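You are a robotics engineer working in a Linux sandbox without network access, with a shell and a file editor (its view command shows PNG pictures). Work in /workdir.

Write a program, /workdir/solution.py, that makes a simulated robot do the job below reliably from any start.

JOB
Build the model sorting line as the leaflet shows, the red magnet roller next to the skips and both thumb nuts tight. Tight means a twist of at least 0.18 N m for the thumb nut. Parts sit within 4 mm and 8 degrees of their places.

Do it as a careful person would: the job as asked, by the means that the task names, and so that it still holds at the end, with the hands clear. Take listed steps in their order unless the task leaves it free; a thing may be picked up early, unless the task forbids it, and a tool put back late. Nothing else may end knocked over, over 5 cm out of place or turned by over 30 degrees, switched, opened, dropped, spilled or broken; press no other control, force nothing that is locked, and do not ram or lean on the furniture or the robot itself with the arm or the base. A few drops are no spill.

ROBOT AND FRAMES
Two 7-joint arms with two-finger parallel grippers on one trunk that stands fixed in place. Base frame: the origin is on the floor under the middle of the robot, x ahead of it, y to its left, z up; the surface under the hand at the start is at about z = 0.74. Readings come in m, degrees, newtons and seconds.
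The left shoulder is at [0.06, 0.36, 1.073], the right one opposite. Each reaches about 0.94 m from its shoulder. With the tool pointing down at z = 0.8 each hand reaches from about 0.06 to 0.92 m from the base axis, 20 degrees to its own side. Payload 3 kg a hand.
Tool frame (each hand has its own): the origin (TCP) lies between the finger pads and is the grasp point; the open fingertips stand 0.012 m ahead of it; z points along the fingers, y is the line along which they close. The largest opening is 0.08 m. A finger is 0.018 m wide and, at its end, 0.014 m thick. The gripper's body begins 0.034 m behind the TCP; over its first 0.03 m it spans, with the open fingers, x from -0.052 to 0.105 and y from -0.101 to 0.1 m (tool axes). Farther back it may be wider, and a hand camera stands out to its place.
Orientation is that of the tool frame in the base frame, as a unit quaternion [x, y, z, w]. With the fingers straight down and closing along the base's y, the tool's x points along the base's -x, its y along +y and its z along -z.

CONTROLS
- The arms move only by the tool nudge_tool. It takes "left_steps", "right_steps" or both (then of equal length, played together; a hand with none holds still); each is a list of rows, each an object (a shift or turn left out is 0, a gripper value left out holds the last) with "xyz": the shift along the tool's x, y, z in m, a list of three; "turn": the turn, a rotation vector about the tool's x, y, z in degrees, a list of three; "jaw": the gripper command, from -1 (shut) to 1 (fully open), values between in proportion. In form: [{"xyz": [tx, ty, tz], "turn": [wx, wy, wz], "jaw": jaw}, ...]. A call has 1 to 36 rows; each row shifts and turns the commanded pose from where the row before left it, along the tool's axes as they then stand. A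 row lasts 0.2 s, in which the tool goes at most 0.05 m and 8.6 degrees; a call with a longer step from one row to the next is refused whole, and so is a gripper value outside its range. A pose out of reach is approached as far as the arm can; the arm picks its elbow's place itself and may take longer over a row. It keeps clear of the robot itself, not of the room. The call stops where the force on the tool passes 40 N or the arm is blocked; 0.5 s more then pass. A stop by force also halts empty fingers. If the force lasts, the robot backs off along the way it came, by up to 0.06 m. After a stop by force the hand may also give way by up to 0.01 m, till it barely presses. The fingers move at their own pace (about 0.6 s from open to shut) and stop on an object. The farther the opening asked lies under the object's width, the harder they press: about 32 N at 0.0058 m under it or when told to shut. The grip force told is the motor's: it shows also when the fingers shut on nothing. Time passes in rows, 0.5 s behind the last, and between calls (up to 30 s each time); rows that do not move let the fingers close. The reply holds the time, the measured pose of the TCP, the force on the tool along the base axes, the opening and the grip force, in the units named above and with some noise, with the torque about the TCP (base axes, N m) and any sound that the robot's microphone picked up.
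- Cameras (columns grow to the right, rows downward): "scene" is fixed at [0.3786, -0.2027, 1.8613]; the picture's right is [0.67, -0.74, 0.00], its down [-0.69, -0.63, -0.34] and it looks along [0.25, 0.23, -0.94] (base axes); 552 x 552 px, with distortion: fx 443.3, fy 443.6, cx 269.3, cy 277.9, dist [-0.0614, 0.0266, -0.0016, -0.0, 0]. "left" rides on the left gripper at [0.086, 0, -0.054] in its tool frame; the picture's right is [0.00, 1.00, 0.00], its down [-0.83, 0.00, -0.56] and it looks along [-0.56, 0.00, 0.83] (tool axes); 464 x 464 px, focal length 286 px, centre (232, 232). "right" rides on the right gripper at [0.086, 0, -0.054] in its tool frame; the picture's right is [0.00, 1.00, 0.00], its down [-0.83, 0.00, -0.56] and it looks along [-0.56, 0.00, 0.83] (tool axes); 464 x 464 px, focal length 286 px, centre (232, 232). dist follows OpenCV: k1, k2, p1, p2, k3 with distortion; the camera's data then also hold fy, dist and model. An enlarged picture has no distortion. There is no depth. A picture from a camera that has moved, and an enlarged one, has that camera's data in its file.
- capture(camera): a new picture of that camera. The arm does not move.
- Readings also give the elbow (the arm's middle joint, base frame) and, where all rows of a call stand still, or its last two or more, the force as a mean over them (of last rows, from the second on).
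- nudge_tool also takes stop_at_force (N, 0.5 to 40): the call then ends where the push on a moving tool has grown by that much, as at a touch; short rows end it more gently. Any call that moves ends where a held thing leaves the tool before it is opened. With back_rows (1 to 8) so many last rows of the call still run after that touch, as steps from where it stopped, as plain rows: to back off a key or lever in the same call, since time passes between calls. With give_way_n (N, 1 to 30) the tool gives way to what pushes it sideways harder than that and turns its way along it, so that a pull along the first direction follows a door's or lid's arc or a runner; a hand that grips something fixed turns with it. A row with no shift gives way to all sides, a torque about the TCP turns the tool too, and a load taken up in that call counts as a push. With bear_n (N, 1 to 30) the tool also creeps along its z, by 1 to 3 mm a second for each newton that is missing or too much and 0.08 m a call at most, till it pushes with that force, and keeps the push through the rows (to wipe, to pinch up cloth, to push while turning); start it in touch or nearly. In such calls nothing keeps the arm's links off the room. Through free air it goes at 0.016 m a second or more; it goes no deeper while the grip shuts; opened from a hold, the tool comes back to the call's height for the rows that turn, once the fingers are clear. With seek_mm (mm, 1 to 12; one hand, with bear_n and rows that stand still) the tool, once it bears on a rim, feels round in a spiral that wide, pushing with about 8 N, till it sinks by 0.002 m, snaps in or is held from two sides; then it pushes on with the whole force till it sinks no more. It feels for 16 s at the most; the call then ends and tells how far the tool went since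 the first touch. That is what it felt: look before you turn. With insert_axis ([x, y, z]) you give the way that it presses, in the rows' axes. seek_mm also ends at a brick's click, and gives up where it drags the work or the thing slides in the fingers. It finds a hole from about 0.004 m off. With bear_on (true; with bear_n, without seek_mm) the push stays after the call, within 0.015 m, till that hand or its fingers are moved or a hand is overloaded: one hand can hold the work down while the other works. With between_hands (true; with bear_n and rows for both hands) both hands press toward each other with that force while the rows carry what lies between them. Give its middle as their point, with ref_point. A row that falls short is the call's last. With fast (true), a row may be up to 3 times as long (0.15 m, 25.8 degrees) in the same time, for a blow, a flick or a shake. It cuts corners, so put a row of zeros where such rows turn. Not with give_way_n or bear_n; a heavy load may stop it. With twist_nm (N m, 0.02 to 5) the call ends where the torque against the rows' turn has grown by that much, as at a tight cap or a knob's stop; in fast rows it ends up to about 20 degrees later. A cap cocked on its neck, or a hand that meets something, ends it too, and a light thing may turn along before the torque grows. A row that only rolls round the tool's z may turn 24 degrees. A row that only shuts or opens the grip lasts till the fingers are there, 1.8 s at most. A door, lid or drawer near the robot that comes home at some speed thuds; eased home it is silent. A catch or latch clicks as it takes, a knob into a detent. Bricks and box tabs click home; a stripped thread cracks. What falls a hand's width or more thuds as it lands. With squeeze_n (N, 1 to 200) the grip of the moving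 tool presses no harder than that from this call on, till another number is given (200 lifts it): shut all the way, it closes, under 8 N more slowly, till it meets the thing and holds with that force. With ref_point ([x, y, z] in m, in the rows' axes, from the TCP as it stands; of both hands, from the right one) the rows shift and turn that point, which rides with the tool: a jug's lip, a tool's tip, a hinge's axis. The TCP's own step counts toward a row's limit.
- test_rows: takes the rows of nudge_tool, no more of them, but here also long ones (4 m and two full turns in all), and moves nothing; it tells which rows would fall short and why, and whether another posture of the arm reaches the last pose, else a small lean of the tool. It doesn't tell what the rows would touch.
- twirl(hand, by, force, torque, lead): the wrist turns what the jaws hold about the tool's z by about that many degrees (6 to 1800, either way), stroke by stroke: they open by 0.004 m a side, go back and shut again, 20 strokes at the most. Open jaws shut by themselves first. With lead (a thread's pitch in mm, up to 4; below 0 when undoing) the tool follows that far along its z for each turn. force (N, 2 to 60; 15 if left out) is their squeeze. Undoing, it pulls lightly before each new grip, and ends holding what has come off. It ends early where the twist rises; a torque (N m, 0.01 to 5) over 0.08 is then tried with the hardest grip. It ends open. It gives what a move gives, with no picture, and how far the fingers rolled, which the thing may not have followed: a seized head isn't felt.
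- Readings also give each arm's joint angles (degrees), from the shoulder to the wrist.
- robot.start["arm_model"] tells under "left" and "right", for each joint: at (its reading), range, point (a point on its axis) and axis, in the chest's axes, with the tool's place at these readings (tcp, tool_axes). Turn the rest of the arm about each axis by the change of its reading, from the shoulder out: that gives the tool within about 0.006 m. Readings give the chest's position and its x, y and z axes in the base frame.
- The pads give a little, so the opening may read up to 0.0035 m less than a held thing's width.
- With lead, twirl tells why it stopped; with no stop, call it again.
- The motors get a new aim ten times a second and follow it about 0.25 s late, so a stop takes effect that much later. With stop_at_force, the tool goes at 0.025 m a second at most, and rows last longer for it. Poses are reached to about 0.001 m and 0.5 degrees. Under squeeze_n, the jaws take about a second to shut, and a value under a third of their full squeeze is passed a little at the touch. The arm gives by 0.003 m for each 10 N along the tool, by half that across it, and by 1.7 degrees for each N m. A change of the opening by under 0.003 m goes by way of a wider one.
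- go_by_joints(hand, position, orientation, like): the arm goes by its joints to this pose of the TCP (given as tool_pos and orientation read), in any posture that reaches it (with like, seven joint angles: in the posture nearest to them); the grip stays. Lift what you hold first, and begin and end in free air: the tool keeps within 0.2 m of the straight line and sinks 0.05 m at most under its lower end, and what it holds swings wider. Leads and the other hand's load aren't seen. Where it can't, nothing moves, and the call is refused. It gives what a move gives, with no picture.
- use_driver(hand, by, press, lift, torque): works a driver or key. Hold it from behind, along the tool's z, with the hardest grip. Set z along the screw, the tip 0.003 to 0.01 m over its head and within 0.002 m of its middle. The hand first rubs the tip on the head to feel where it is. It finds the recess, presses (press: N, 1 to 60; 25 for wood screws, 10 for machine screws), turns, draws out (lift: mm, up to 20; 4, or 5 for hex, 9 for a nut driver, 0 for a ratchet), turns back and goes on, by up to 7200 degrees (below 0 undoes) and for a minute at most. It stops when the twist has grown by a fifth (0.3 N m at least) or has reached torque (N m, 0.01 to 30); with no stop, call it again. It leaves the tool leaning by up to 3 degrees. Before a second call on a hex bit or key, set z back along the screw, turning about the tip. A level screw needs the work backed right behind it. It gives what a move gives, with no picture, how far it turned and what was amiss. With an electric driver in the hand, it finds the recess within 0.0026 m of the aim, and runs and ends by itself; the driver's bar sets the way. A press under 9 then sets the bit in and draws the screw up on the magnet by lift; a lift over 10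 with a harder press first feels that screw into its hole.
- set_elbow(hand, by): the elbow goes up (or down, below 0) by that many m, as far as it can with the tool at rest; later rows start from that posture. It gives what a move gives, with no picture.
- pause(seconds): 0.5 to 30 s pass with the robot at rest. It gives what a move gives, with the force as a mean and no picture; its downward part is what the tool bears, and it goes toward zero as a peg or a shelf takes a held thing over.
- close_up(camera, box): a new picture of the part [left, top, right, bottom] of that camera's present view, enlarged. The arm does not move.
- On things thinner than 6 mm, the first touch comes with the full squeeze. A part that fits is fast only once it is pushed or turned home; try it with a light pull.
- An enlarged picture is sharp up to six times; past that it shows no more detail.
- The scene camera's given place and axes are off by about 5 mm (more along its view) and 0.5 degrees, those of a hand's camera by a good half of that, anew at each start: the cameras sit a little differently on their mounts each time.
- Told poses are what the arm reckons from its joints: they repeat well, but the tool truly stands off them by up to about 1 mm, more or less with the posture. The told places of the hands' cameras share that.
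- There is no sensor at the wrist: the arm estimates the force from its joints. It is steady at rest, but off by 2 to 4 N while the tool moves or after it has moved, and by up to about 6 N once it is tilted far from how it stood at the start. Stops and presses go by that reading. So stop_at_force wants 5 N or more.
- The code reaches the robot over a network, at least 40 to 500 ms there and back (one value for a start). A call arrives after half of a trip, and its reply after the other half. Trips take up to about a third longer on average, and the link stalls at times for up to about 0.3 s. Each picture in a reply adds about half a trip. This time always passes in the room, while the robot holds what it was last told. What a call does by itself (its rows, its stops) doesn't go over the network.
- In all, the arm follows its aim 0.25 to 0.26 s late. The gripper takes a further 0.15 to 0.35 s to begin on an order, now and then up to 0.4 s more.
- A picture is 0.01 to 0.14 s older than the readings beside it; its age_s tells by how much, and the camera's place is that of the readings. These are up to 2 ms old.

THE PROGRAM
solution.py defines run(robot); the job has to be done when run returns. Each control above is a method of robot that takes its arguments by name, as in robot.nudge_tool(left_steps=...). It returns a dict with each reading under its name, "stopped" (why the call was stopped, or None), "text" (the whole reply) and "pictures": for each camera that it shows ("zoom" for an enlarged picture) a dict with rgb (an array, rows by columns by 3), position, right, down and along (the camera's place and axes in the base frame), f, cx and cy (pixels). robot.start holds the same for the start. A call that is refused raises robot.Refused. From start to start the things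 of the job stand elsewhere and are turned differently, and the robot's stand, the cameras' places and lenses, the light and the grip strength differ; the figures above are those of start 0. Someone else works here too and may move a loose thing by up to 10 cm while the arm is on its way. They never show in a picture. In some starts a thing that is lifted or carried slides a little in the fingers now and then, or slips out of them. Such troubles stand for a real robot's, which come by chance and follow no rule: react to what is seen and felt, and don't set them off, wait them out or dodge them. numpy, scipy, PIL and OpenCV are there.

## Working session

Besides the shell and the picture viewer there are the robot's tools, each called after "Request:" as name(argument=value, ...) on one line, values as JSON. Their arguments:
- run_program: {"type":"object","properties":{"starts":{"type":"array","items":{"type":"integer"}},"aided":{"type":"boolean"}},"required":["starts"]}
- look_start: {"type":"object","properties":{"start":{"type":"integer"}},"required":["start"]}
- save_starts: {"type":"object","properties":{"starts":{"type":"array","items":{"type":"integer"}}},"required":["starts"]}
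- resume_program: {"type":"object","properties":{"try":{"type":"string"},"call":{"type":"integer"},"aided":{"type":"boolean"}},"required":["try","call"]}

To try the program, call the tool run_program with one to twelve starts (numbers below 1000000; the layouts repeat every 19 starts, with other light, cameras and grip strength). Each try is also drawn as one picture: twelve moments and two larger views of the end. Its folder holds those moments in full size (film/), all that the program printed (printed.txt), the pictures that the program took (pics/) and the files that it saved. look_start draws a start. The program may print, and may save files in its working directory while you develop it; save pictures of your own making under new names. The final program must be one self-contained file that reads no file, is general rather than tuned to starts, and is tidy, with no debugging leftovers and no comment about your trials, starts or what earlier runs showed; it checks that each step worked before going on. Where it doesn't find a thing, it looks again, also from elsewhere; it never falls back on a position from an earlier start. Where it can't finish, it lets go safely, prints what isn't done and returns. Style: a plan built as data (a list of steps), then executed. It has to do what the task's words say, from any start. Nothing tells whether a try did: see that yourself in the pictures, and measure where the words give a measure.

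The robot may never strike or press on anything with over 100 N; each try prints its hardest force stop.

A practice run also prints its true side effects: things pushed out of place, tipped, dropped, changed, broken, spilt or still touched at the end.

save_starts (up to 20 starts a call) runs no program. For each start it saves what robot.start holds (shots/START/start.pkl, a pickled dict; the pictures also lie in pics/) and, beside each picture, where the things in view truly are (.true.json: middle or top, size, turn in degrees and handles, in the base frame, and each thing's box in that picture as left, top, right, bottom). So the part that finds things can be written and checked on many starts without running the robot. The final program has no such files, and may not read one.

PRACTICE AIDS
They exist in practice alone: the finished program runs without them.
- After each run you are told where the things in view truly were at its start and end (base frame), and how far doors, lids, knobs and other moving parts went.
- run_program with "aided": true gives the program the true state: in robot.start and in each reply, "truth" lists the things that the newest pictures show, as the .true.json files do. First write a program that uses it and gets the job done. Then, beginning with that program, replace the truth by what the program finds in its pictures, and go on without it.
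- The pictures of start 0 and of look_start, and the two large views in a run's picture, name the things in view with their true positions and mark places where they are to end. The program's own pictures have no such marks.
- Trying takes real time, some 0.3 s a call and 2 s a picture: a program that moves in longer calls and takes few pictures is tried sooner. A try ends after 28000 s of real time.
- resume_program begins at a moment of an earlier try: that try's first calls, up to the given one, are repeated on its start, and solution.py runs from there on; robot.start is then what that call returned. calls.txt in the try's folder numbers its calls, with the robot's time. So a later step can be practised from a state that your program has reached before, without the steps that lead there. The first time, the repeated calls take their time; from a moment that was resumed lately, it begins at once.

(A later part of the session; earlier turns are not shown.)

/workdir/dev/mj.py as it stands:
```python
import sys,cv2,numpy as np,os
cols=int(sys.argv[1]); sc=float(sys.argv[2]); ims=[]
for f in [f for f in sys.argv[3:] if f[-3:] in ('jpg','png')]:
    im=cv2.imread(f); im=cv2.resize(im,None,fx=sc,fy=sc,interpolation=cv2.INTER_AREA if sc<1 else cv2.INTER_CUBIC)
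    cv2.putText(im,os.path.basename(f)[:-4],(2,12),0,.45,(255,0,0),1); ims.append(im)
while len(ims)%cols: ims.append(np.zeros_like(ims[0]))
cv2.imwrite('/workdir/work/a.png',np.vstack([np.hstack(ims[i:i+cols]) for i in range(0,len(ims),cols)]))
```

View /workdir/work/a.png

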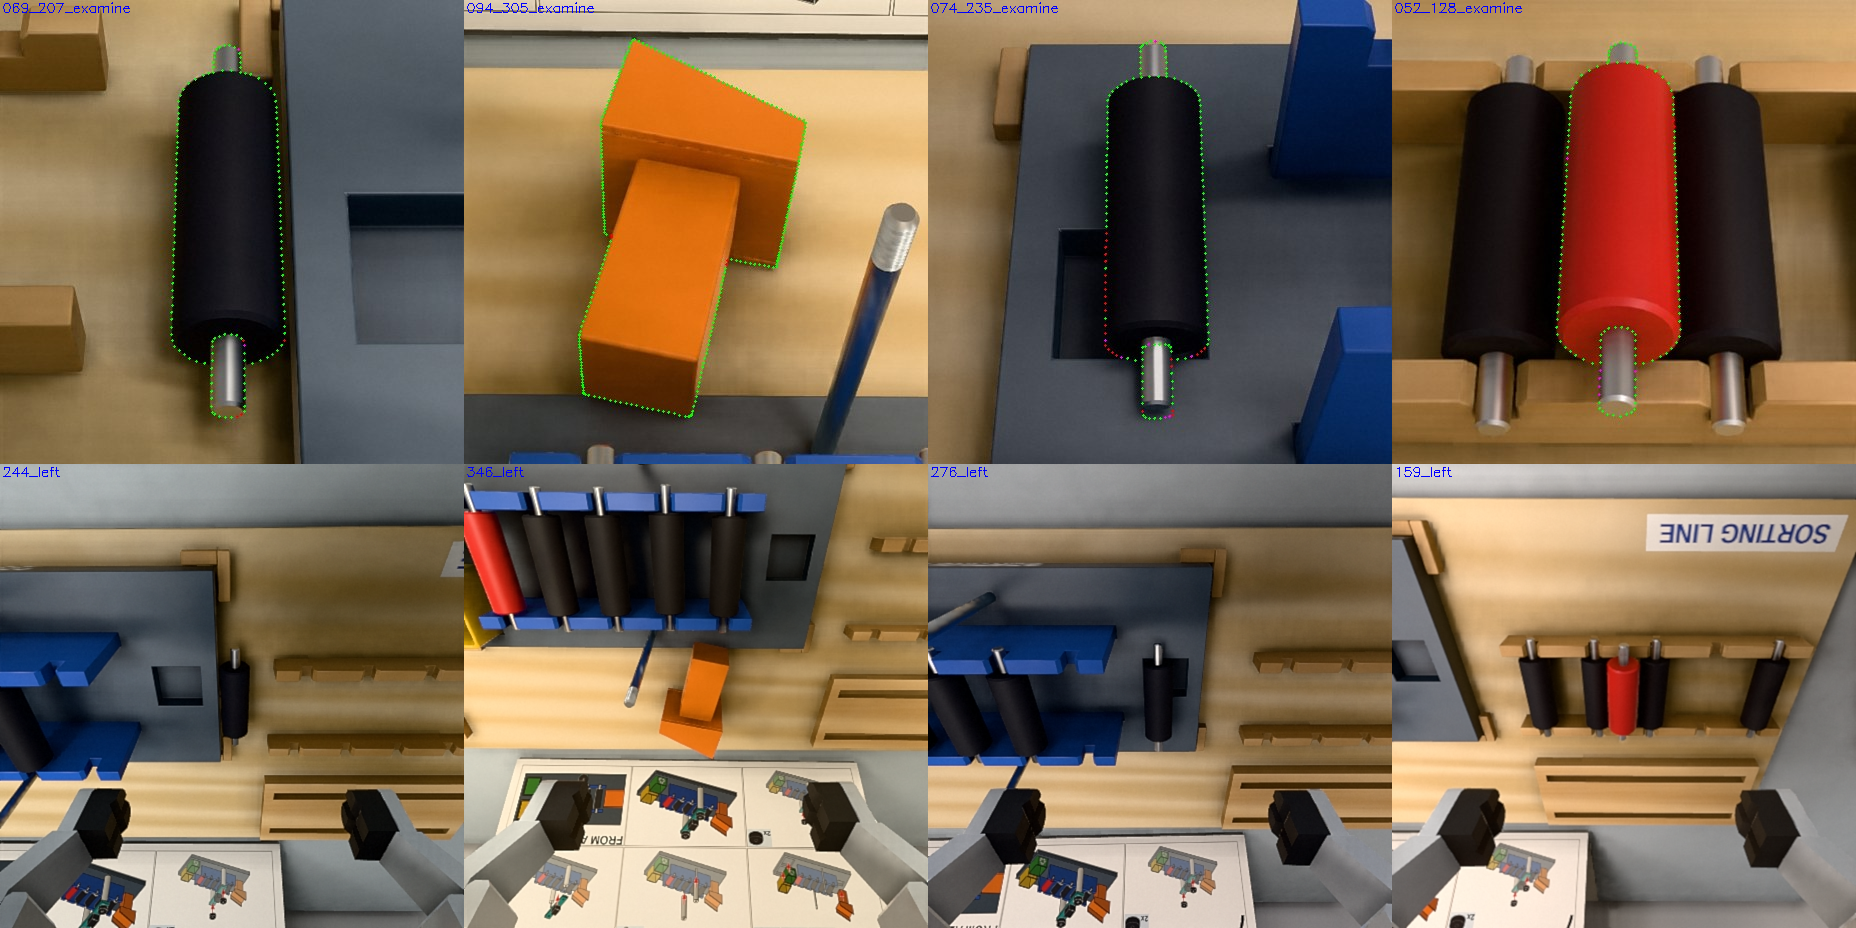

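```bash
cd /workdir && for s in 96 100 95 107; do echo == $s; n=$(grep -n "FORCED" runs/029_start$s/log.txt | tail -1 | cut -d: -f1); tail -n +$n runs/029_start$s/log.txt | grep -vE "^\[[0-9]+\] scan (left|right) [0-9.]+s [0-9]+ pics $" | head -24 | cut -c1-200; done; echo; grep -B6 -A3 "FORCE STOP" runs/029_start109/log.txt | cut -c1-330
```

```text
== 96
[128] FORCED DROP red magnet roller over [  4.12  -8.34 133.73]
[129] SETBACK the red magnet roller slipped out of the fingers
[133] examine red magnet roller off [0. 0. 0.] 0.0 support 0.0
[216] SETBACK the right arm does not reach its pose
[221] SETBACK the left arm does not reach its pose
[342] END todo 15 sim 841.5 cpu 85 real 1054
== 100
[85] FORCED DROP red magnet roller over [ -1.46 -65.91 113.2 ]
[86] SETBACK the red magnet roller slipped out of the fingers
[90] examine red magnet roller off [ 0.87 -0.01  0.39] 0.2 support 0.06
[113] scan left 0.6s 3 pics +red magnet roller [ -1.11 -47.13  10.28] tilt 1
[113] TAKE left red magnet roller [ -1.11 -47.13  10.28] grasp [6.  0.  3.5] x [-1.  0.  0.] z [ 0.  0. -1.] cost 1.6 cpu 31 real 352 sim 207.3
[115] scan left 0.5s 1 pics ?red magnet roller [ -1.11 -47.13  10.28] tilt 1
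[116] examine red magnet roller off [0.68 0.05 0.24] 0.1 support 0.05
[116] SETBACK the red magnet roller is not where it was
[121] examine red magnet roller off [0.88 0.31 0.44] 0.3 support 0.05
[145] scan left 0.6s 2 pics +red magnet roller [ -2.49 -47.32  10.36] tilt 0
[145] TAKE left red magnet roller [ -2.49 -47.32  10.36] grasp [-6.   0.   3.5] x [1. 0. 0.] z [ 0.  0. -1.] cost 1.3 cpu 38 real 446 sim 274.4
[148] scan left 0.7s 2 pics ?red magnet roller [ -2.49 -47.32  10.36] tilt 0
[149] examine red magnet roller off [ 2.63 -0.67  0.92] 0.6 support 0.06
[150] SETBACK the red magnet roller is not where it was
[154] examine red magnet roller off [1.33 0.04 0.67] 0.4 support 0.04
[234] SETBACK the right arm does not reach its pose
[237] SETBACK the right arm does not reach its pose
[240] SETBACK the right arm does not reach its pose
[244] SETBACK the left arm does not reach its pose
[247] SETBACK the left arm does not reach its pose
[250] SETBACK the left arm does not reach its pose
[373] END todo 15 sim 832.5 cpu 87 real 1134
== 95
[426] FORCED DROP thumb nut over [ 39.34 -25.1  141.38]
[427] SETBACK the thumb nut slipped out of the fingers
[432] examine thumb nut off [ 0. -0.  0.] 0.0 support 0.0
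[476] TAKE right thumb nut [-101.72 -310.63  -13.99] grasp [ 0.  0. 20.] x [-0.97 -0.26  0.  ] z [ 0.  0. -1.] cost 1.7 cpu 103 real 1389 sim 897.5
[480] examine thumb nut off [-0.3  -0.26 -0.7 ] 0.8 support 0.92
[484]   glide off [ 0.2  -0.2  -0.79] [ 0.17  0.04 -0.24] dF [0.3 0.2 1.1] 
[488] held thumb nut change(tool) [-0.6  -0.02 -0.54  0.18  0.13 -0.53] support 1.0 opening 0.0279
[491] held thumb nut change(tool) [-0.04 -0.05  0.12 -0.26 -0.18  0.56] support 0.82 opening 0.0285
[492] base [ 0.09 -1.43  0.45  0.02  0.09  0.06] support 0.81
[494]   move 1 calls off [-0.25  0.61 -0.6 ] [-0.27 -0.18  0.03]
[495]   glide off [0.56 0.21 1.4 ] [-0.09  0.19  0.14] dF [3.1 2.1 2. ] 
[500] sight thumb nut off [-0.02  0.34 -0.18] 1.1 support 0.97
[533] SETBACK the right arm does not reach its pose
[536] SETBACK the right arm does not reach its pose
[539] SETBACK the right arm does not reach its pose
[542] SETBACK the right arm does not reach its pose
[547] SETBACK the left arm does not reach its pose
[550] SETBACK the left arm does not reach its pose
[659] END todo 3 sim 1326.5 cpu 140 real 1916
== 107
[344] FORCED DROP pillar over [-36.44   6.18 205.22]
[345] SETBACK the pillar slipped out of the fingers
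[348] examine pillar off [-0.73  0.33 -0.98] 0.5 support 0.15
[427] SETBACK the right arm does not reach its pose
[430] SETBACK the right arm does not reach its pose
[433] SETBACK the right arm does not reach its pose
[436] SETBACK the right arm does not reach its pose
[439] SETBACK the right arm does not reach its pose
[442] SETBACK the right arm does not reach its pose
[452] SETBACK the right arm does not reach its pose
[467] scan right 0.3s 2 pics +pillar [ 228.35 -642.56  -12.8 ] tilt 90
[467] >> roundabout {}
[467] << roundabout True 1.5s
[467] TAKE right pillar [ 228.35 -642.56  -12.8 ] grasp [ 0.  4. 12.] x [ 0.  0. -1.] z [ 0. -1.  0.] cost 0.6 cpu 82 real 1492 sim 1011.9
[470] examine pillar off [-0.27 -0.32 -0.19] 0.4 support 0.01
[470] SETBACK the pillar is not where it was
[473] examine pillar off [-1.87 -0.95  0.15] 1.3 support 0.14
[486] SETBACK the right arm does not reach its pose
[555] SETBACK the right arm does not reach its pose
[558] SETBACK the right arm does not reach its pose
[561] scan right 0.4s 2 pics +pillar [ 207.75 -646.99  -11.75] tilt 88
[561] >> roundabout {}
[561] << roundabout True 2.7s
[561] TAKE right pillar [ 207.75 -646.99  -11.75] grasp [ 0.  4. 35.] x [0. 0. 1.] z [ 0. -1.  0.] cost 0.6 cpu 99 real 1805 sim 1267.8

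[72] examine side frame off [ 3.36 34.28  2.  ] 2.4 support 0.19
[73] >> roundabout {}
[73] << roundabout True 0.6s
[73] TAKE left side frame [ 77.69 184.46  -0.33] grasp [  9.9 -18.   28. ] x [ 0. -1.  0.] z [-1.  0.  0.] cost 2.8 cpu 27 real 227 sim 122.1
[76] examine side frame off [ 1.    1.75 -0.5 ] 6.3 support 0.86
[79]   glide off [1.19 0.01 1.4 ] [-0.24 -0.55 -0.05] dF [-4.3  1.   4.1] 
[80]   FORCE STOP ['run:1980', 'run:1844', 'work:1814', 'fit:1768', 'take:1663', 'grip:917', 'set_jaws:907', 'nudge:871', 'call:812'] [-1.5, -2.2, 14.4] [-0.5, 0.3, -0.7]
[80]   reply nudge_tool {} | stopped in row 2 (left hand): the force on the tool passed its limit at 40 N (the readings are from after the stop); the commanded pose is now the measured one | left joints allow a turn about the tool's z of: [340.0, -30.0] stops so far: 1, the hardest at 40 N stopped in row 2 (left hand): the force
[83] SETBACK the fingers did not close on the part
[83] >> roundabout {}
[83] << roundabout True 1.1s
[83] TAKE left side frame [ 78.7  186.22   1.33] grasp [ 11.21 -53.17  28.  ] x [ 0.21 -0.98  0.  ] z [-0.98 -0.21  0.  ] cost 3.6 cpu 30 real 259 sim 145.2
[86] examine side frame off [ 1.56 -1.27 -1.66] 3.2 support 0.84
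[89]   glide off [ 0.04 -0.22  0.2 ] [ 0.03 -0.11 -0.35] dF [-0.9 -0.7  2.4] 
[90]   FORCE STOP ['run:1980', 'run:1844', 'work:1814', 'fit:1768', 'take:1663', 'grip:917', 'set_jaws:907', 'nudge:871', 'call:812'] [-3.3, 0.4, 6.3] [0.1, -0.4, 0.2]
[90]   reply nudge_tool {} | stopped in row 1 (left hand): the force on the tool passed its limit at 40 N (the readings are from after the stop); the commanded pose is now the measured one | left joints allow a turn about the tool's z of: [340.0, -30.0] stops so far: 2, the hardest at 40 N stopped in row 1 (left hand): the force
[93] SETBACK the fingers did not close on the part
[93] >> roundabout {}
```

```bash
cd /workdir && for s in 96 100 95 107; do n=$(grep "FORCED" runs/029_start$s/log.txt | tail -1 | sed 's/\[\([0-9]*\)\].*/\1/'); echo $s $n; ls runs/029_start$s/dbg/*.jpg | awk -F_ -v n=$n '$3>n' | head -12 | xargs -n1 basename | tr '\n' ' '; echo; done
```

```text
96 128
048_133_examine.jpg 049_136_reject.jpg 050_136_scan.jpg 051_149_reject.jpg 052_149_scan.jpg 053_155_reject.jpg 054_156_reject.jpg 055_156_scan.jpg 056_160_reject.jpg 057_160_scan.jpg 058_169_reject.jpg 059_169_scan.jpg 
100 85
035_90_examine.jpg 036_93_reject.jpg 037_93_scan.jpg 038_104_reject.jpg 039_104_scan.jpg 040_112_reject.jpg 041_113_found.jpg 042_113_scan.jpg 043_115_scan.jpg 044_116_examine.jpg 045_120_reject.jpg 046_120_scan.jpg 
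95 426
124_431_reject.jpg 125_431_scan.jpg 126_432_examine.jpg 127_433_reject.jpg 128_436_reject.jpg 129_437_reject.jpg 130_437_scan.jpg 131_458_reject.jpg 132_458_scan.jpg 133_462_reject.jpg 134_462_scan.jpg 135_468_reject.jpg 
107 344
101_348_examine.jpg 102_351_reject.jpg 103_351_scan.jpg 104_364_reject.jpg 105_364_scan.jpg 106_373_reject.jpg 107_373_scan.jpg 108_389_reject.jpg 109_389_scan.jpg 110_445_reject.jpg 111_445_scan.jpg 112_448_reject.jpg 
```

```bash
cd /workdir && R=runs/029_start; python3 dev/mj.py 4 1 ${R}96/dbg/050_136_scan.jpg ${R}100/dbg/041_113_found.jpg ${R}95/dbg/125_431_scan.jpg ${R}107/dbg/103_351_scan.jpg $(ls ${R}109/dbg/*_{63,66,72,76,86}_examine.jpg 2>/dev/null | tail -4); sed -n 1,400p ${R}109/log.txt | grep -vE "^\[[0-9]+\] (scan (left|right) [0-9.]+s [0-9]+ pics $|  glide|  move|base|  reply)" | sed -n 5,75p | cut -c1-190
```

```text
[42] scan right 1.1s 2 pics +feed chute [150.03 -21.03  34.41] tilt 0
[42] TAKE left side frame [122.66 291.4   14.95] grasp [ 0. 54. 48.] x [ 0. -1.  0.] z [ 0.  0. -1.] cost 0.9 cpu 19 real 129 sim 61.8
[45] examine side frame off [-0.01  1.    1.49] 1.2 support 0.98
[51] held side frame change(tool) [-0.16  0.05  0.17  0.33 -0.83 -0.03] support 0.97 opening 0.0077
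[53] held side frame change(tool) [ 0.02 -0.   -0.13  0.29  0.26 -0.04] support 0.97 opening 0.0077
[60] sight side frame off [0.16 0.3  1.2 ] 0.9 support 0.93
[60] TAKE left side frame [178.14 291.19  14.52] grasp [ 0. 18. 48.] x [ 0. -1.  0.] z [ 0.  0. -1.] cost 0.3 cpu 22 real 186 sim 98.9
[62] examine side frame off [-0.38  1.15  0.57] 0.8 support 0.99
[68] held side frame change(tool) [-1.67 -0.   11.54  0.72 -0.79 -0.01] support 0.98 opening 0.0073
[69] SETBACK the side frame slipped out of the fingers
[72] examine side frame off [ 3.36 34.28  2.  ] 2.4 support 0.19
[73] >> roundabout {}
[73] << roundabout True 0.6s
[73] TAKE left side frame [ 77.69 184.46  -0.33] grasp [  9.9 -18.   28. ] x [ 0. -1.  0.] z [-1.  0.  0.] cost 2.8 cpu 27 real 227 sim 122.1
[76] examine side frame off [ 1.    1.75 -0.5 ] 6.3 support 0.86
[80]   FORCE STOP ['run:1980', 'run:1844', 'work:1814', 'fit:1768', 'take:1663', 'grip:917', 'set_jaws:907', 'nudge:871', 'call:812'] [-1.5, -2.2, 14.4] [-0.5, 0.3, -0.7]
[83] SETBACK the fingers did not close on the part
[83] >> roundabout {}
[83] << roundabout True 1.1s
[83] TAKE left side frame [ 78.7  186.22   1.33] grasp [ 11.21 -53.17  28.  ] x [ 0.21 -0.98  0.  ] z [-0.98 -0.21  0.  ] cost 3.6 cpu 30 real 259 sim 145.2
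[86] examine side frame off [ 1.56 -1.27 -1.66] 3.2 support 0.84
[90]   FORCE STOP ['run:1980', 'run:1844', 'work:1814', 'fit:1768', 'take:1663', 'grip:917', 'set_jaws:907', 'nudge:871', 'call:812'] [-3.3, 0.4, 6.3] [0.1, -0.4, 0.2]
[93] SETBACK the fingers did not close on the part
[93] >> roundabout {}
[93] << roundabout True 1.0s
[93] TAKE left side frame [ 80.25 184.95   1.07] grasp [  9.9 -18.   28. ] x [ 0. -1.  0.] z [-1.  0.  0.] cost 4.2 cpu 32 real 283 sim 160.5
[96] examine side frame off [-0.08 -1.66 -0.18] 5.1 support 0.96
[96] SETBACK there is no room to take the side frame
[96] >> roundabout {}
[96] << roundabout True 0.6s
[96] TAKE left side frame [ 80.17 183.29   3.14] grasp [ 10.93 -52.31  28.  ] x [ 0.42 -0.91  0.  ] z [-0.91 -0.42  0.  ] cost 4.7 cpu 34 real 290 sim 163.6
[99] examine side frame off [-0.12 -0.78 -1.76] 0.8 support 0.96
[106] held side frame change(tool) [-0.37 -1.18  1.1  -7.03  0.05 -1.26] support 0.87 opening 0.0552
[106] >> put_down {'upright': True}
[106] << put_down False 0.0s
[106] >> hand_over {}
[106] << hand_over False 0.1s
[106] >> put_down {}
[112] << put_down True 0.1s
[112] SETBACK the side frame could not go in as it was held
[115] scan left 1.4s 2 pics +side frame [-151.37  119.44  -18.77] tilt 91
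[115] >> roundabout {}
[115] << roundabout True 0.3s
[115] TAKE right side frame [-151.37  119.44  -18.77] grasp [ 9.9 18.  28. ] x [0. 1. 0.] z [-1.  0.  0.] cost 0.6 cpu 38 real 349 sim 199.8
[119] examine side frame off [-0.28 -0.41 -1.75] 0.4 support 0.95
[125] held side frame change(tool) [ 0.88  0.13  0.54  0.42 -0.12  0.01] support 0.94 opening 0.0552
[125] >> put_down {'upright': True}
[125] << put_down False 0.0s
[125] >> hand_over {}
[127] held side frame change(tool) [ 0.05 -0.09  2.19  0.23  2.57  0.04] support 0.94 opening 0.055
[136] << hand_over True 1.3s
[136] SETBACK the side frame could not go in as it was held
[139] held side frame change(tool) [ 1.1   0.14 -0.7   0.04  0.24 -0.04] support 0.93 opening 0.0077
[144]   press {} [ 0.   0.  -0.2] [-2.3  3.3  7.5] 
[145]   press {'seek_mm': 3} [-0.5 -0.5 -8.4] [-0.5 -0.1  2.2] it sank and bears again, or is held from
[150] sight side frame off [0.25 1.88 4.18] 1.9 support 0.97
[150] SETBACK the side frame is not seen in the near slot
[150] TAKE left side frame [-33.76   8.88  22.18] grasp [ 0. 45. 48.] x [ 0. -1.  0.] z [ 0.  0. -1.] cost 0.4 cpu 43 real 480 sim 274.0
[152] examine side frame off [-0.36 -0.9  -1.38] 1.1 support 0.95
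[158] held side frame change(tool) [-2.01  0.15  2.56  0.86  0.16  0.15] support 0.96 opening 0.0076
[160] held side frame change(tool) [ 1.81  0.02 -1.13  0.09  0.6   0.01] support 0.93 opening 0.0076
[164]   press {} [-0.1  0.1 -0.2] [-0.6  4.5  6.1] 
[165]   press {'seek_mm': 3} [-1.1 -0.9 -7.3] [-0.4  1.5  1.7] it sank and bears again, or is held from
[169] sight side frame off [-0.15 34.44  0.83] 1.1 support 0.47
[169] SETBACK the side frame is not seen in the near slot
[173] examine side frame off [  1.99 -37.03  -2.98] 4.5 support 0.6
[193] scan left 1.2s 2 pics +side frame [-31.34  43.28  22.25] tilt 6
[193] TAKE right side frame [-31.34  43.28  22.25] grasp [ 0. 54. 48.] x [0. 1. 0.] z [ 0.  0. -1.] cost 0.6 cpu 57 real 631 sim 366.9
[197] examine side frame off [ -1.09 -37.77  -2.48] 1.6 support 0.95
[200] examine side frame off [ 0.63 -3.47  0.07] 1.3 support 0.92
[207] held side frame change(tool) [-2.9   0.04  3.5  -0.24 -1.27  0.05] support 0.98 opening 0.0076
```

View /workdir/work/a.png

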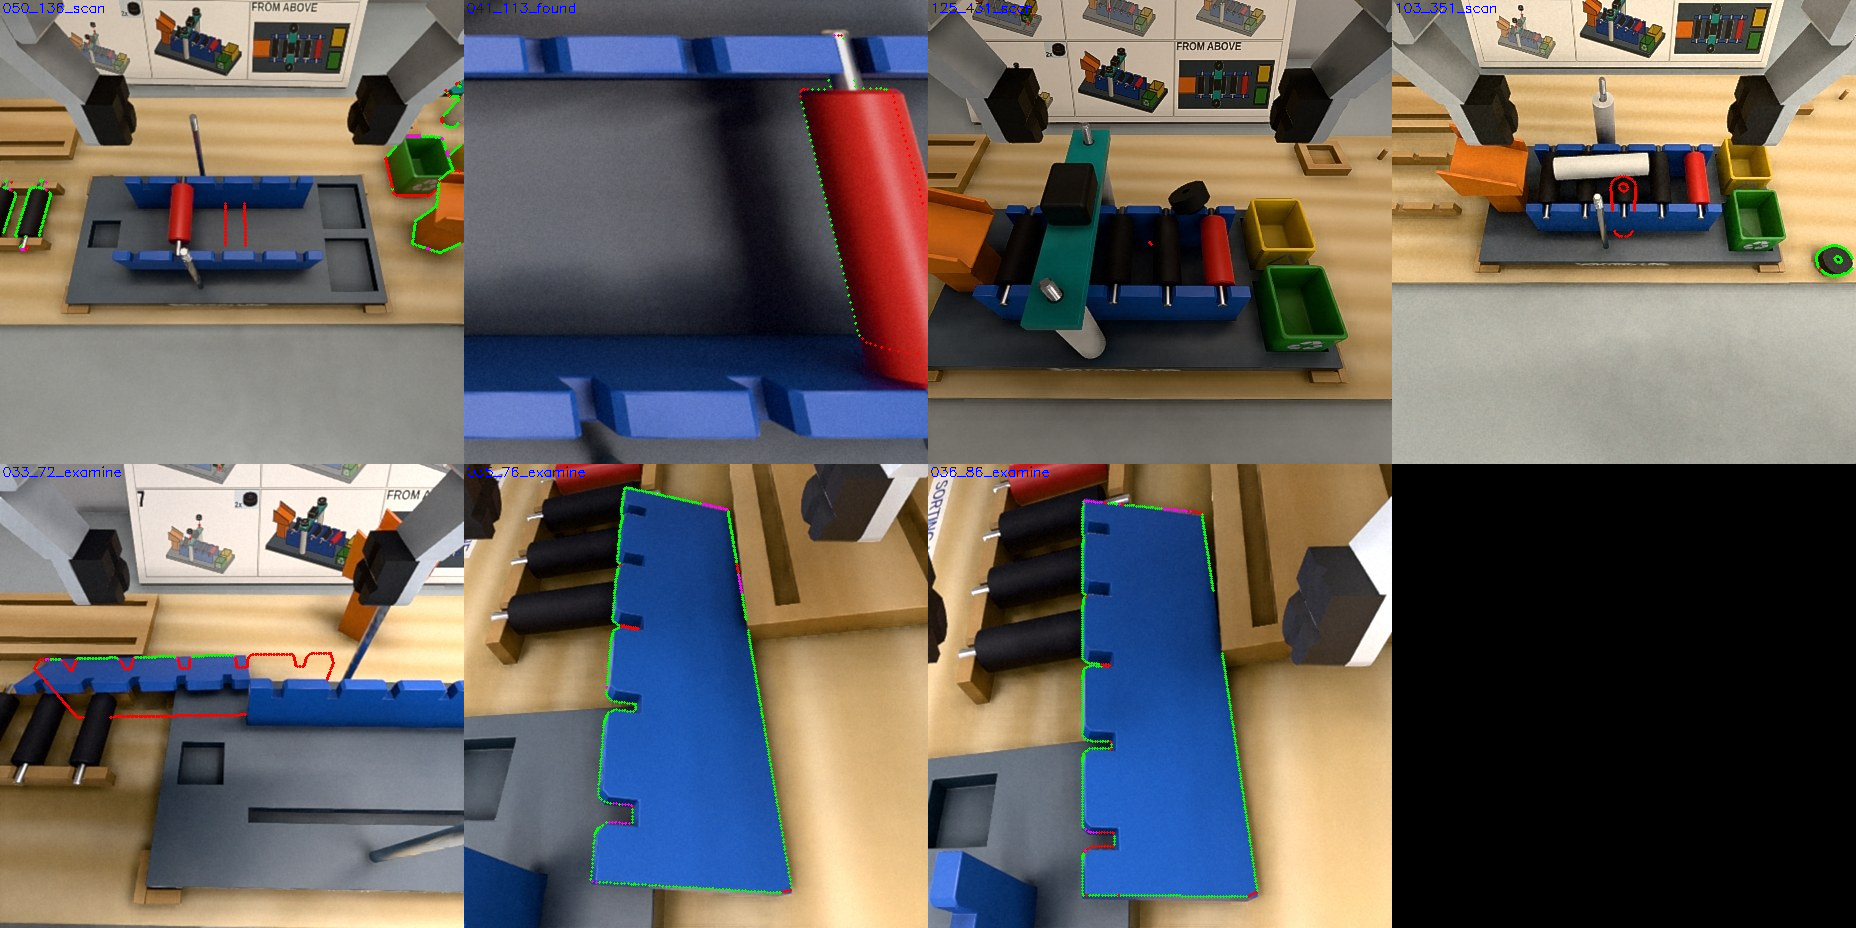

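```bash
cd /workdir && R=runs/029_start; F='^\[[0-9]+\] (scan (left|right) [0-9.]+s [0-9]+ pics $|  glide|  move|base|  reply)'; for s in 98 109 111; do echo == $s; grep -vE "$F" ${R}$s/log.txt | grep -B4 -A2 -E "not where|not seen in the fing" | cut -c1-170; done; grep -vE "$F" ${R}107/log.txt | grep -B2 -A6 "not seen in" | cut -c1-150;  grep -vE "$F" ${R}95/log.txt | grep -A32 "DROP feed" | cut -c1-170
```

```text
== 98
[220] held black roller change(tool) [-0.03  0.02 -0.06 -0.06  0.17  0.1 ] support 0.88 opening 0.0185
[230] sight black roller off [-0.18  0.29  0.12] 0.3 support 0.98
[230] TAKE right yellow skip [  59.42 -237.35    5.57] grasp [25.6  0.  37. ] x [0. 1. 0.] z [ 0.  0. -1.] cost 0.5 cpu 63 real 719 sim 441.5
[234] scan right 1.3s 2 pics +yellow skip [  96.79 -289.18    5.23] tilt 0
[234] SETBACK the yellow skip is not where it was
[234] TAKE right yellow skip [  96.79 -289.18    5.23] grasp [ 0.   20.65 37.  ] x [1. 0. 0.] z [ 0.  0. -1.] cost 0.5 cpu 64 real 736 sim 453.2
[237] examine yellow skip off [-0.47  0.29 -1.14] 0.3 support 0.97
--
[271] >> roundabout {}
[271] << roundabout True 1.5s
[271] TAKE right green skip [ 120.02 -140.76    7.33] grasp [ 0. 17. 12.] x [ 0.  0. -1.] z [ 0. -1.  0.] cost 0.6 cpu 76 real 837 sim 512.9
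[274] examine green skip off [-1.33 -1.05 -0.78] 5.3 support 0.6
[275] SETBACK the green skip is not where it was
[275] TAKE right green skip [ 120.16 -141.07    5.25] grasp [ 0.   20.65 37.  ] x [1. 0. 0.] z [ 0.  0. -1.] cost 0.6 cpu 77 real 850 sim 524.1
[278] examine green skip off [ 0.38  0.91 -1.43] 1.0 support 0.79
== 109
[450] >> roundabout {}
[450] << roundabout True 2.1s
[450] TAKE left yellow skip [  18.65 -179.6     7.35] grasp [0.83 0.   4.09] x [0.98 0.   0.21] z [-0.21  0.    0.98] cost 1.1 cpu 130 real 1334 sim 871.3
[454] examine yellow skip off [0.03 3.88 1.19] 1.1 support 0.19
[454] SETBACK the yellow skip is not where it was
[458] examine yellow skip off [-1.13  1.12  1.02] 2.8 support 0.25
[489] scan right 1.7s 1 pics ?green skip [  66.21 -210.8     5.67] tilt 1
--
[561] >> roundabout {}
[561] << roundabout True 1.4s
[561] TAKE left yellow skip [  19.54 -179.27    7.55] grasp [0.83 0.   4.09] x [0.98 0.   0.21] z [-0.21  0.    0.98] cost 2.3 cpu 168 real 1687 sim 1163.7
[565] examine yellow skip off [-1.04  3.51  0.82] 2.0 support 0.2
[565] SETBACK the yellow skip is not where it was
[569] examine yellow skip off [-0.28  0.42 -0.18] 2.4 support 0.2
[580] scan right 1.1s 2 pics +yellow skip [  18.77 -174.92   12.46] tilt 24
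== 111
[389] held camera bridge change(tool) [ 2.22 -0.02 -3.82  0.52 -1.47  0.69] support 0.61 opening 0.0252
[389] >> put_down {'upright': True}
[389] << put_down False 0.0s
[389] >> hand_over {}
[391] SETBACK the camera bridge is not seen in the fingers
[391] held camera bridge change(tool) [0. 0. 0. 0. 0. 0.] support 0.35 opening 0.0251
[391] >> put_down {'upright': True}
[391] << put_down False 0.0s
[391] >> hand_over {}
[393] SETBACK the camera bridge is not seen in the fingers
[393] held camera bridge change(tool) [0. 0. 0. 0. 0. 0.] support 0.34 opening 0.0251
[393] >> put_down {}
--
[438] SETBACK the thumb nut slipped out of the fingers
[442] scan right 1.6s 2 pics +thumb nut [108.32 -18.61  -6.97] tilt 0
[442] TAKE right thumb nut [  18.08 -289.05   -6.83] grasp [ 0.   0.  16.5] x [-0.97 -0.26  0.  ] z [ 0.  0. -1.] cost 1.8 cpu 96 real 1270 sim 803.2
[445] scan right 1.0s 2 pics +thumb nut [  69.31 -249.65   -6.95] tilt 1
[445] SETBACK the thumb nut is not where it was
[445] TAKE right thumb nut [  69.31 -249.65   -6.95] grasp [ 0.   0.  16.5] x [-0.97 -0.26  0.  ] z [ 0.  0. -1.] cost 2.8 cpu 97 real 1281 sim 810.1
[448] examine thumb nut off [-0.46 -0.13 -0.86] 0.5 support 0.97
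[53]   press {} [ 0.6  2.1 -3.8] [-1.6  2.1  5.6] 
[57] sight side frame off [ 0.16  1.51 -3.87] 2.0 support 0.97
[57] SETBACK the side frame is not seen in the far slot
[57] TAKE right side frame [34.17  8.52 14.13] grasp [ 0. 54. 48.] x [ 0. -1.  0.] z [ 0.  0. -1.] cost 0.5 cpu 21 real 199 sim 119.5
[60] examine side frame off [-0.41 -0.9   0.45] 0.4 support 0.96
[66] held side frame change(tool) [-0.09 -0.   -0.68  0.14  2.7   0.01] support 0.99 opening 0.0077
[68] held side frame change(tool) [ 0.02  0.02 -0.02 -0.15  0.03  0.02] support 0.97 opening 0.0077
[76] sight side frame off [-0.69 -1.19  0.58] 0.6 support 1.0
[76] TAKE left side frame [176.89 293.94  14.53] grasp [ 0. 18. 48.] x [ 0. -1.  0.] z [ 0.  0. -1.] cost 0.3 cpu 24 real 260 sim 161.2
[263] FORCED DROP feed chute over [ 49.97  94.39 170.98]
[264] SETBACK the feed chute slipped out of the fingers
[267] scan left 2.5s 2 pics +feed chute [139.67  84.77  10.17] tilt 80
[267] >> roundabout {}
[267] << roundabout True 0.6s
[267] TAKE right feed chute [139.67  84.77  10.17] grasp [ 0.   -3.86 19.04] x [0.   0.26 0.97] z [ 0.    0.97 -0.26] cost 6.5 cpu 68 real 775 sim 447.5
[271] examine feed chute off [ 0.08  0.02 -0.38] 0.4 support 0.86
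[277] held feed chute change(tool) [ 0.23  0.24 -3.72  0.24  2.37  0.72] support 0.95 opening 0.0297
[277] >> put_down {'upright': True}
[277] << put_down False 0.0s
[277] >> hand_over {}
[277] << hand_over False 0.5s
[277] >> put_down {}
[282] << put_down True 0.1s
[282] SETBACK the feed chute could not go in as it was held
[285] scan left 0.3s 1 pics ?feed chute [-150.01  119.86    2.25] tilt 80
[286] examine feed chute off [ 0.18  0.12 -2.28] 0.1 support 0.89
[286] >> roundabout {}
[286] << roundabout True 0.7s
[286] TAKE right feed chute [-149.83  119.97    2.31] grasp [ 0.   -3.86 16.96] x [ 0.   -0.26  0.97] z [0.   0.97 0.26] cost 4.0 cpu 72 real 831 sim 498.4
[290] examine feed chute off [-0.19 -0.27 -1.6 ] 0.7 support 0.97
[296] held feed chute change(tool) [ 0.39  0.01  0.54 -0.12  0.37 -0.3 ] support 0.82 opening 0.0294
[296] >> put_down {'upright': True}
[296] << put_down False 0.0s
[296] >> hand_over {}
[299] held feed chute change(tool) [-0.01 -0.03 -0.03  0.12 -0.05  0.17] support 0.8 opening 0.0294
[309] << hand_over True 1.6s
[309] SETBACK the feed chute could not go in as it was held
[309] >> put_down {}
[315] << put_down True 0.1s
[318] scan right 0.3s 1 pics ?feed chute [-150.67 -119.65   26.42] tilt 0
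[319] examine feed chute off [-0.24  0.05 -0.17] 0.1 support 1.0
[319] TAKE left feed chute [-150.91 -119.6    26.45] grasp [ 0. 12. 82.] x [0. 1. 0.] z [ 0.  0. -1.] cost 0.2 cpu 76 real 926 sim 579.5
```

```bash
cd /workdir && R=runs/029_start; python3 dev/mj.py 4 1 ${R}109/dbg/*_169_sight.jpg ${R}107/dbg/*_57_sight.jpg ${R}109/dbg/*_454_examine.jpg ${R}109/dbg/*_580_found.jpg ${R}111/dbg/*_389_held.jpg ${R}111/dbg/*_391_held.jpg ${R}98/dbg/*_274_examine.jpg ${R}95/dbg/*_299_held.jpg; F='^\[[0-9]+\] (scan (left|right) [0-9.]+s [0-9]+ pics $|  glide|  move|base|  reply)'; grep -vE "$F" ${R}111/log.txt | grep -A32 "DROP camera" | cut -c1-170;  grep -vE "$F" ${R}109/log.txt | grep -A26 "DROP camera" | cut -c1-170; grep -h twirl ${R}{98,102,109,111}/log.txt | cut -c1-12,75-220
```

```text
[367] FORCED DROP camera bridge over [ 18.45 -83.43 143.42]
[368] SETBACK the camera bridge slipped out of the fingers
[371] examine camera bridge off [-1.27 -3.81 -1.59] 5.4 support 0.17
[380] scan right 0.9s 2 pics +camera bridge [  37.96 -127.66   19.51] tilt 179
[380] >> roundabout {}
[380] << roundabout True 1.4s
[380] TAKE right camera bridge [  37.96 -127.66   19.51] grasp [40.  0. -2.] x [-1.  0.  0.] z [0. 0. 1.] cost 0.6 cpu 80 real 1064 sim 673.4
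[383] examine camera bridge off [-2.39 -4.46  4.57] 0.8 support 0.68
[389] held camera bridge change(tool) [ 2.22 -0.02 -3.82  0.52 -1.47  0.69] support 0.61 opening 0.0252
[389] >> put_down {'upright': True}
[389] << put_down False 0.0s
[389] >> hand_over {}
[391] SETBACK the camera bridge is not seen in the fingers
[391] held camera bridge change(tool) [0. 0. 0. 0. 0. 0.] support 0.35 opening 0.0251
[391] >> put_down {'upright': True}
[391] << put_down False 0.0s
[391] >> hand_over {}
[393] SETBACK the camera bridge is not seen in the fingers
[393] held camera bridge change(tool) [0. 0. 0. 0. 0. 0.] support 0.34 opening 0.0251
[393] >> put_down {}
[398] << put_down True 0.1s
[401] scan right 0.8s 2 pics +camera bridge [-148.75 -121.55   -7.46] tilt 0
[401] TAKE right camera bridge [-148.75 -121.55   -7.46] grasp [ 0.  0. 22.] x [-1.  0.  0.] z [ 0.  0. -1.] cost 1.4 cpu 90 real 1142 sim 723.6
[404] examine camera bridge off [-0.19  1.41 -3.4 ] 0.2 support 0.94
[411] held camera bridge change(tool) [ 0.39 -0.1   1.23  0.15  0.19 -0.09] support 0.94 opening 0.0233
[414] held camera bridge change(tool) [ 0.06  0.06 -0.12  0.08  0.08  0.01] support 0.95 opening 0.0233
[425] sight camera bridge off [ 1.48  0.87 -1.16] 0.4 support 0.92
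[425] TAKE left thumb nut [ -32.99 -211.21   -6.92] grasp [ 0.   0.  16.5] x [-0.97 -0.26  0.  ] z [ 0.  0. -1.] cost 0.1 cpu 93 real 1207 sim 760.1
[429] examine thumb nut off [ 0.33 -0.15 -1.26] 0.3 support 0.93
[436] held thumb nut change(tool) [-0.4   0.03  1.08 -0.01  0.23  0.01] support 0.82 opening 0.0292
[437] FORCED DROP thumb nut over [ 55.09  23.92 147.85]
[438] SETBACK the thumb nut slipped out of the fingers
[442] scan right 1.6s 2 pics +thumb nut [108.32 -18.61  -6.97] tilt 0
[706] FORCED DROP camera bridge over [ 51.21 -76.55 146.13]
[707] SETBACK the camera bridge slipped out of the fingers
[710] examine camera bridge off [0. 0. 0.] 0.0 support 0.0
[721] scan right 0.8s 2 pics +camera bridge [ 117.62 -122.7     0.89] tilt 103
[721] >> roundabout {}
[721] << roundabout True 1.6s
[721] TAKE right camera bridge [ 117.62 -122.7     0.89] grasp [-58.   6.   4.] x [1. 0. 0.] z [ 0. -1.  0.] cost 0.8 cpu 197 real 2118 sim 1444.8
[724] examine camera bridge off [-0.49 -2.11 -0.96] 0.6 support 0.99
[730] held camera bridge change(tool) [ 0.34 -0.04  0.72  0.14  0.09  0.13] support 0.98 opening 0.0077
[730] >> put_down {'upright': True}
[730] << put_down False 0.0s
[730] >> hand_over {}
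[732] held camera bridge change(tool) [-0.07  0.    0.08 -0.12 -0.04 -0.07] support 0.97 opening 0.0077
[742] << hand_over True 1.2s
[742] SETBACK the camera bridge could not go in as it was held
[746] held camera bridge change(tool) [ 0.43 -0.04 -0.7  -0.04 -0.07  0.59] support 0.94 opening 0.0248
[757] sight camera bridge off [ 2.71  0.48 -1.84] 0.2 support 0.88
[757] TAKE right thumb nut [ -76.5  -337.98   -7.6 ] grasp [ 0.   0.  16.5] x [-0.97 -0.26  0.  ] z [ 0.  0. -1.] cost 0.1 cpu 200 real 2217 sim 1506.2
[761] examine thumb nut off [ 0.61 -0.23 -1.01] 0.2 support 1.0
[768] held thumb nut change(tool) [-0.37 -0.04  1.4  -0.33  0.1  -0.18] support 1.0 opening 0.0281
[769] SETBACK the thumb nut slipped out of the fingers
[772] scan right 1.3s 2 pics +thumb nut [ -53.03 -274.58   -6.89] tilt 1
[772] TAKE right thumb nut [ -53.03 -274.58   -6.89] grasp [ 0.   0.  16.5] x [-0.97 -0.26  0.  ] z [ 0.  0. -1.] cost 1.1 cpu 203 real 2250 sim 1532.2
[775] examine thumb nut off [ 0.19  0.83 -1.52] 0.8 support 1.0
[782] held thumb nut change(tool) [-0.12 -0.05  0.76 -0.13  0.67  0.06] support 0.88 opening 0.0291
[785] held thumb nut change(tool) [ 0.09  0.05 -0.08  0.12  0.11  0.15] support 0.73 opening 0.0291
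[794] sight thumb nut off [ 0.   -0.33  0.02] 0.2 support 1.0
[495]   repl.35, 'force': 60} | None | fingers rolled: 960.0 strokes: 6
[496]   repl0, 'torque': 0.35, 'force': 60} | None | fingers rolled: 900.0 strokes: 6
[497]   repl, 'torque': 0.35, 'force': 60} | the twist at the wrist rose to the torque asked for | fingers rolled: 273.0 strokes: 4 stopped: the twist at the 
[498]   repl0.28, 'force': 60} | the twist at the wrist rose to the torque asked for | fingers rolled: 2.0 strokes: 2 stopped: the twist at the wrist rose to 
[513]   repl.35, 'force': 60} | None | fingers rolled: 970.0 strokes: 6
[514]   repl0, 'torque': 0.35, 'force': 60} | None | fingers rolled: 900.0 strokes: 6
[515]   repl, 'torque': 0.35, 'force': 60} | the twist at the wrist rose to the torque asked for | fingers rolled: 249.0 strokes: 4 stopped: the twist at the 
[516]   repl0.28, 'force': 60} | the twist at the wrist rose to the torque asked for | fingers rolled: 1.0 strokes: 2 stopped: the twist at the wrist rose to 
[425]   repl.35, 'force': 60} | None | fingers rolled: 960.0 strokes: 6
[426]   repl0, 'torque': 0.35, 'force': 60} | None | fingers rolled: 900.0 strokes: 6
[427]   repl, 'torque': 0.35, 'force': 60} | the twist at the wrist rose to the torque asked for | fingers rolled: 274.0 strokes: 4 stopped: the twist at the 
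[428]   repl0.28, 'force': 60} | the twist at the wrist rose to the torque asked for | fingers rolled: 1.0 strokes: 2 stopped: the twist at the wrist rose to 
[443]   repl.35, 'force': 60} | None | fingers rolled: 970.0 strokes: 6
[444]   repl, 'torque': 0.35, 'force': 60} | None | fingers rolled: 900.0 strokes: 6
[445]   repl 'torque': 0.35, 'force': 60} | the twist at the wrist rose to the torque asked for | fingers rolled: 274.0 strokes: 4 stopped: the twist at the w
[446]   repl0.28, 'force': 60} | the twist at the wrist rose to the torque asked for | fingers rolled: 1.0 strokes: 2 stopped: the twist at the wrist rose to 
[828]   repl.35, 'force': 60} | None | stops so far: 2, the hardest at 40 N fingers rolled: 960.0 strokes: 6
[829]   repl.35, 'force': 60} | None | stops so far: 2, the hardest at 40 N fingers rolled: 900.0 strokes: 6
[830]   repl0.35, 'force': 60} | the twist at the wrist rose to the torque asked for | stops so far: 2, the hardest at 40 N fingers rolled: 274.0 strokes: 4 s
[831]   repl0.28, 'force': 60} | the twist at the wrist rose to the torque asked for | stops so far: 2, the hardest at 40 N fingers rolled: 0.0 strokes: 2 sto
[846]   repl.35, 'force': 60} | None | stops so far: 2, the hardest at 40 N fingers rolled: 970.0 strokes: 6
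[847]   repl, 'torque': 0.35, 'force': 60} | None | stops so far: 2, the hardest at 40 N fingers rolled: 900.0 strokes: 6
[848]   repl 'torque': 0.35, 'force': 60} | the twist at the wrist rose to the torque asked for | stops so far: 2, the hardest at 40 N fingers rolled: 248.0 s
[849]   repl0.28, 'force': 60} | the twist at the wrist rose to the torque asked for | stops so far: 2, the hardest at 40 N fingers rolled: 1.0 strokes: 2 sto
[502]   repl.35, 'force': 60} | None | fingers rolled: 960.0 strokes: 6
[503]   repl0, 'torque': 0.35, 'force': 60} | None | fingers rolled: 890.0 strokes: 6
[504]   repl, 'torque': 0.35, 'force': 60} | the twist at the wrist rose to the torque asked for | fingers rolled: 260.0 strokes: 4 stopped: the twist at the 
[505]   repl0.28, 'force': 60} | the twist at the wrist rose to the torque asked for | fingers rolled: 1.0 strokes: 2 stopped: the twist at the wrist rose to 
[520]   repl.35, 'force': 60} | None | fingers rolled: 960.0 strokes: 6
[521]   repl0, 'torque': 0.35, 'force': 60} | None | fingers rolled: 900.0 strokes: 6
[522]   repl, 'torque': 0.35, 'force': 60} | the twist at the wrist rose to the torque asked for | fingers rolled: 274.0 strokes: 4 stopped: the twist at the 
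[523]   repl0.28, 'force': 60} | the twist at the wrist rose to the torque asked for | fingers rolled: 1.0 strokes: 2 stopped: the twist at the wrist rose to 
```

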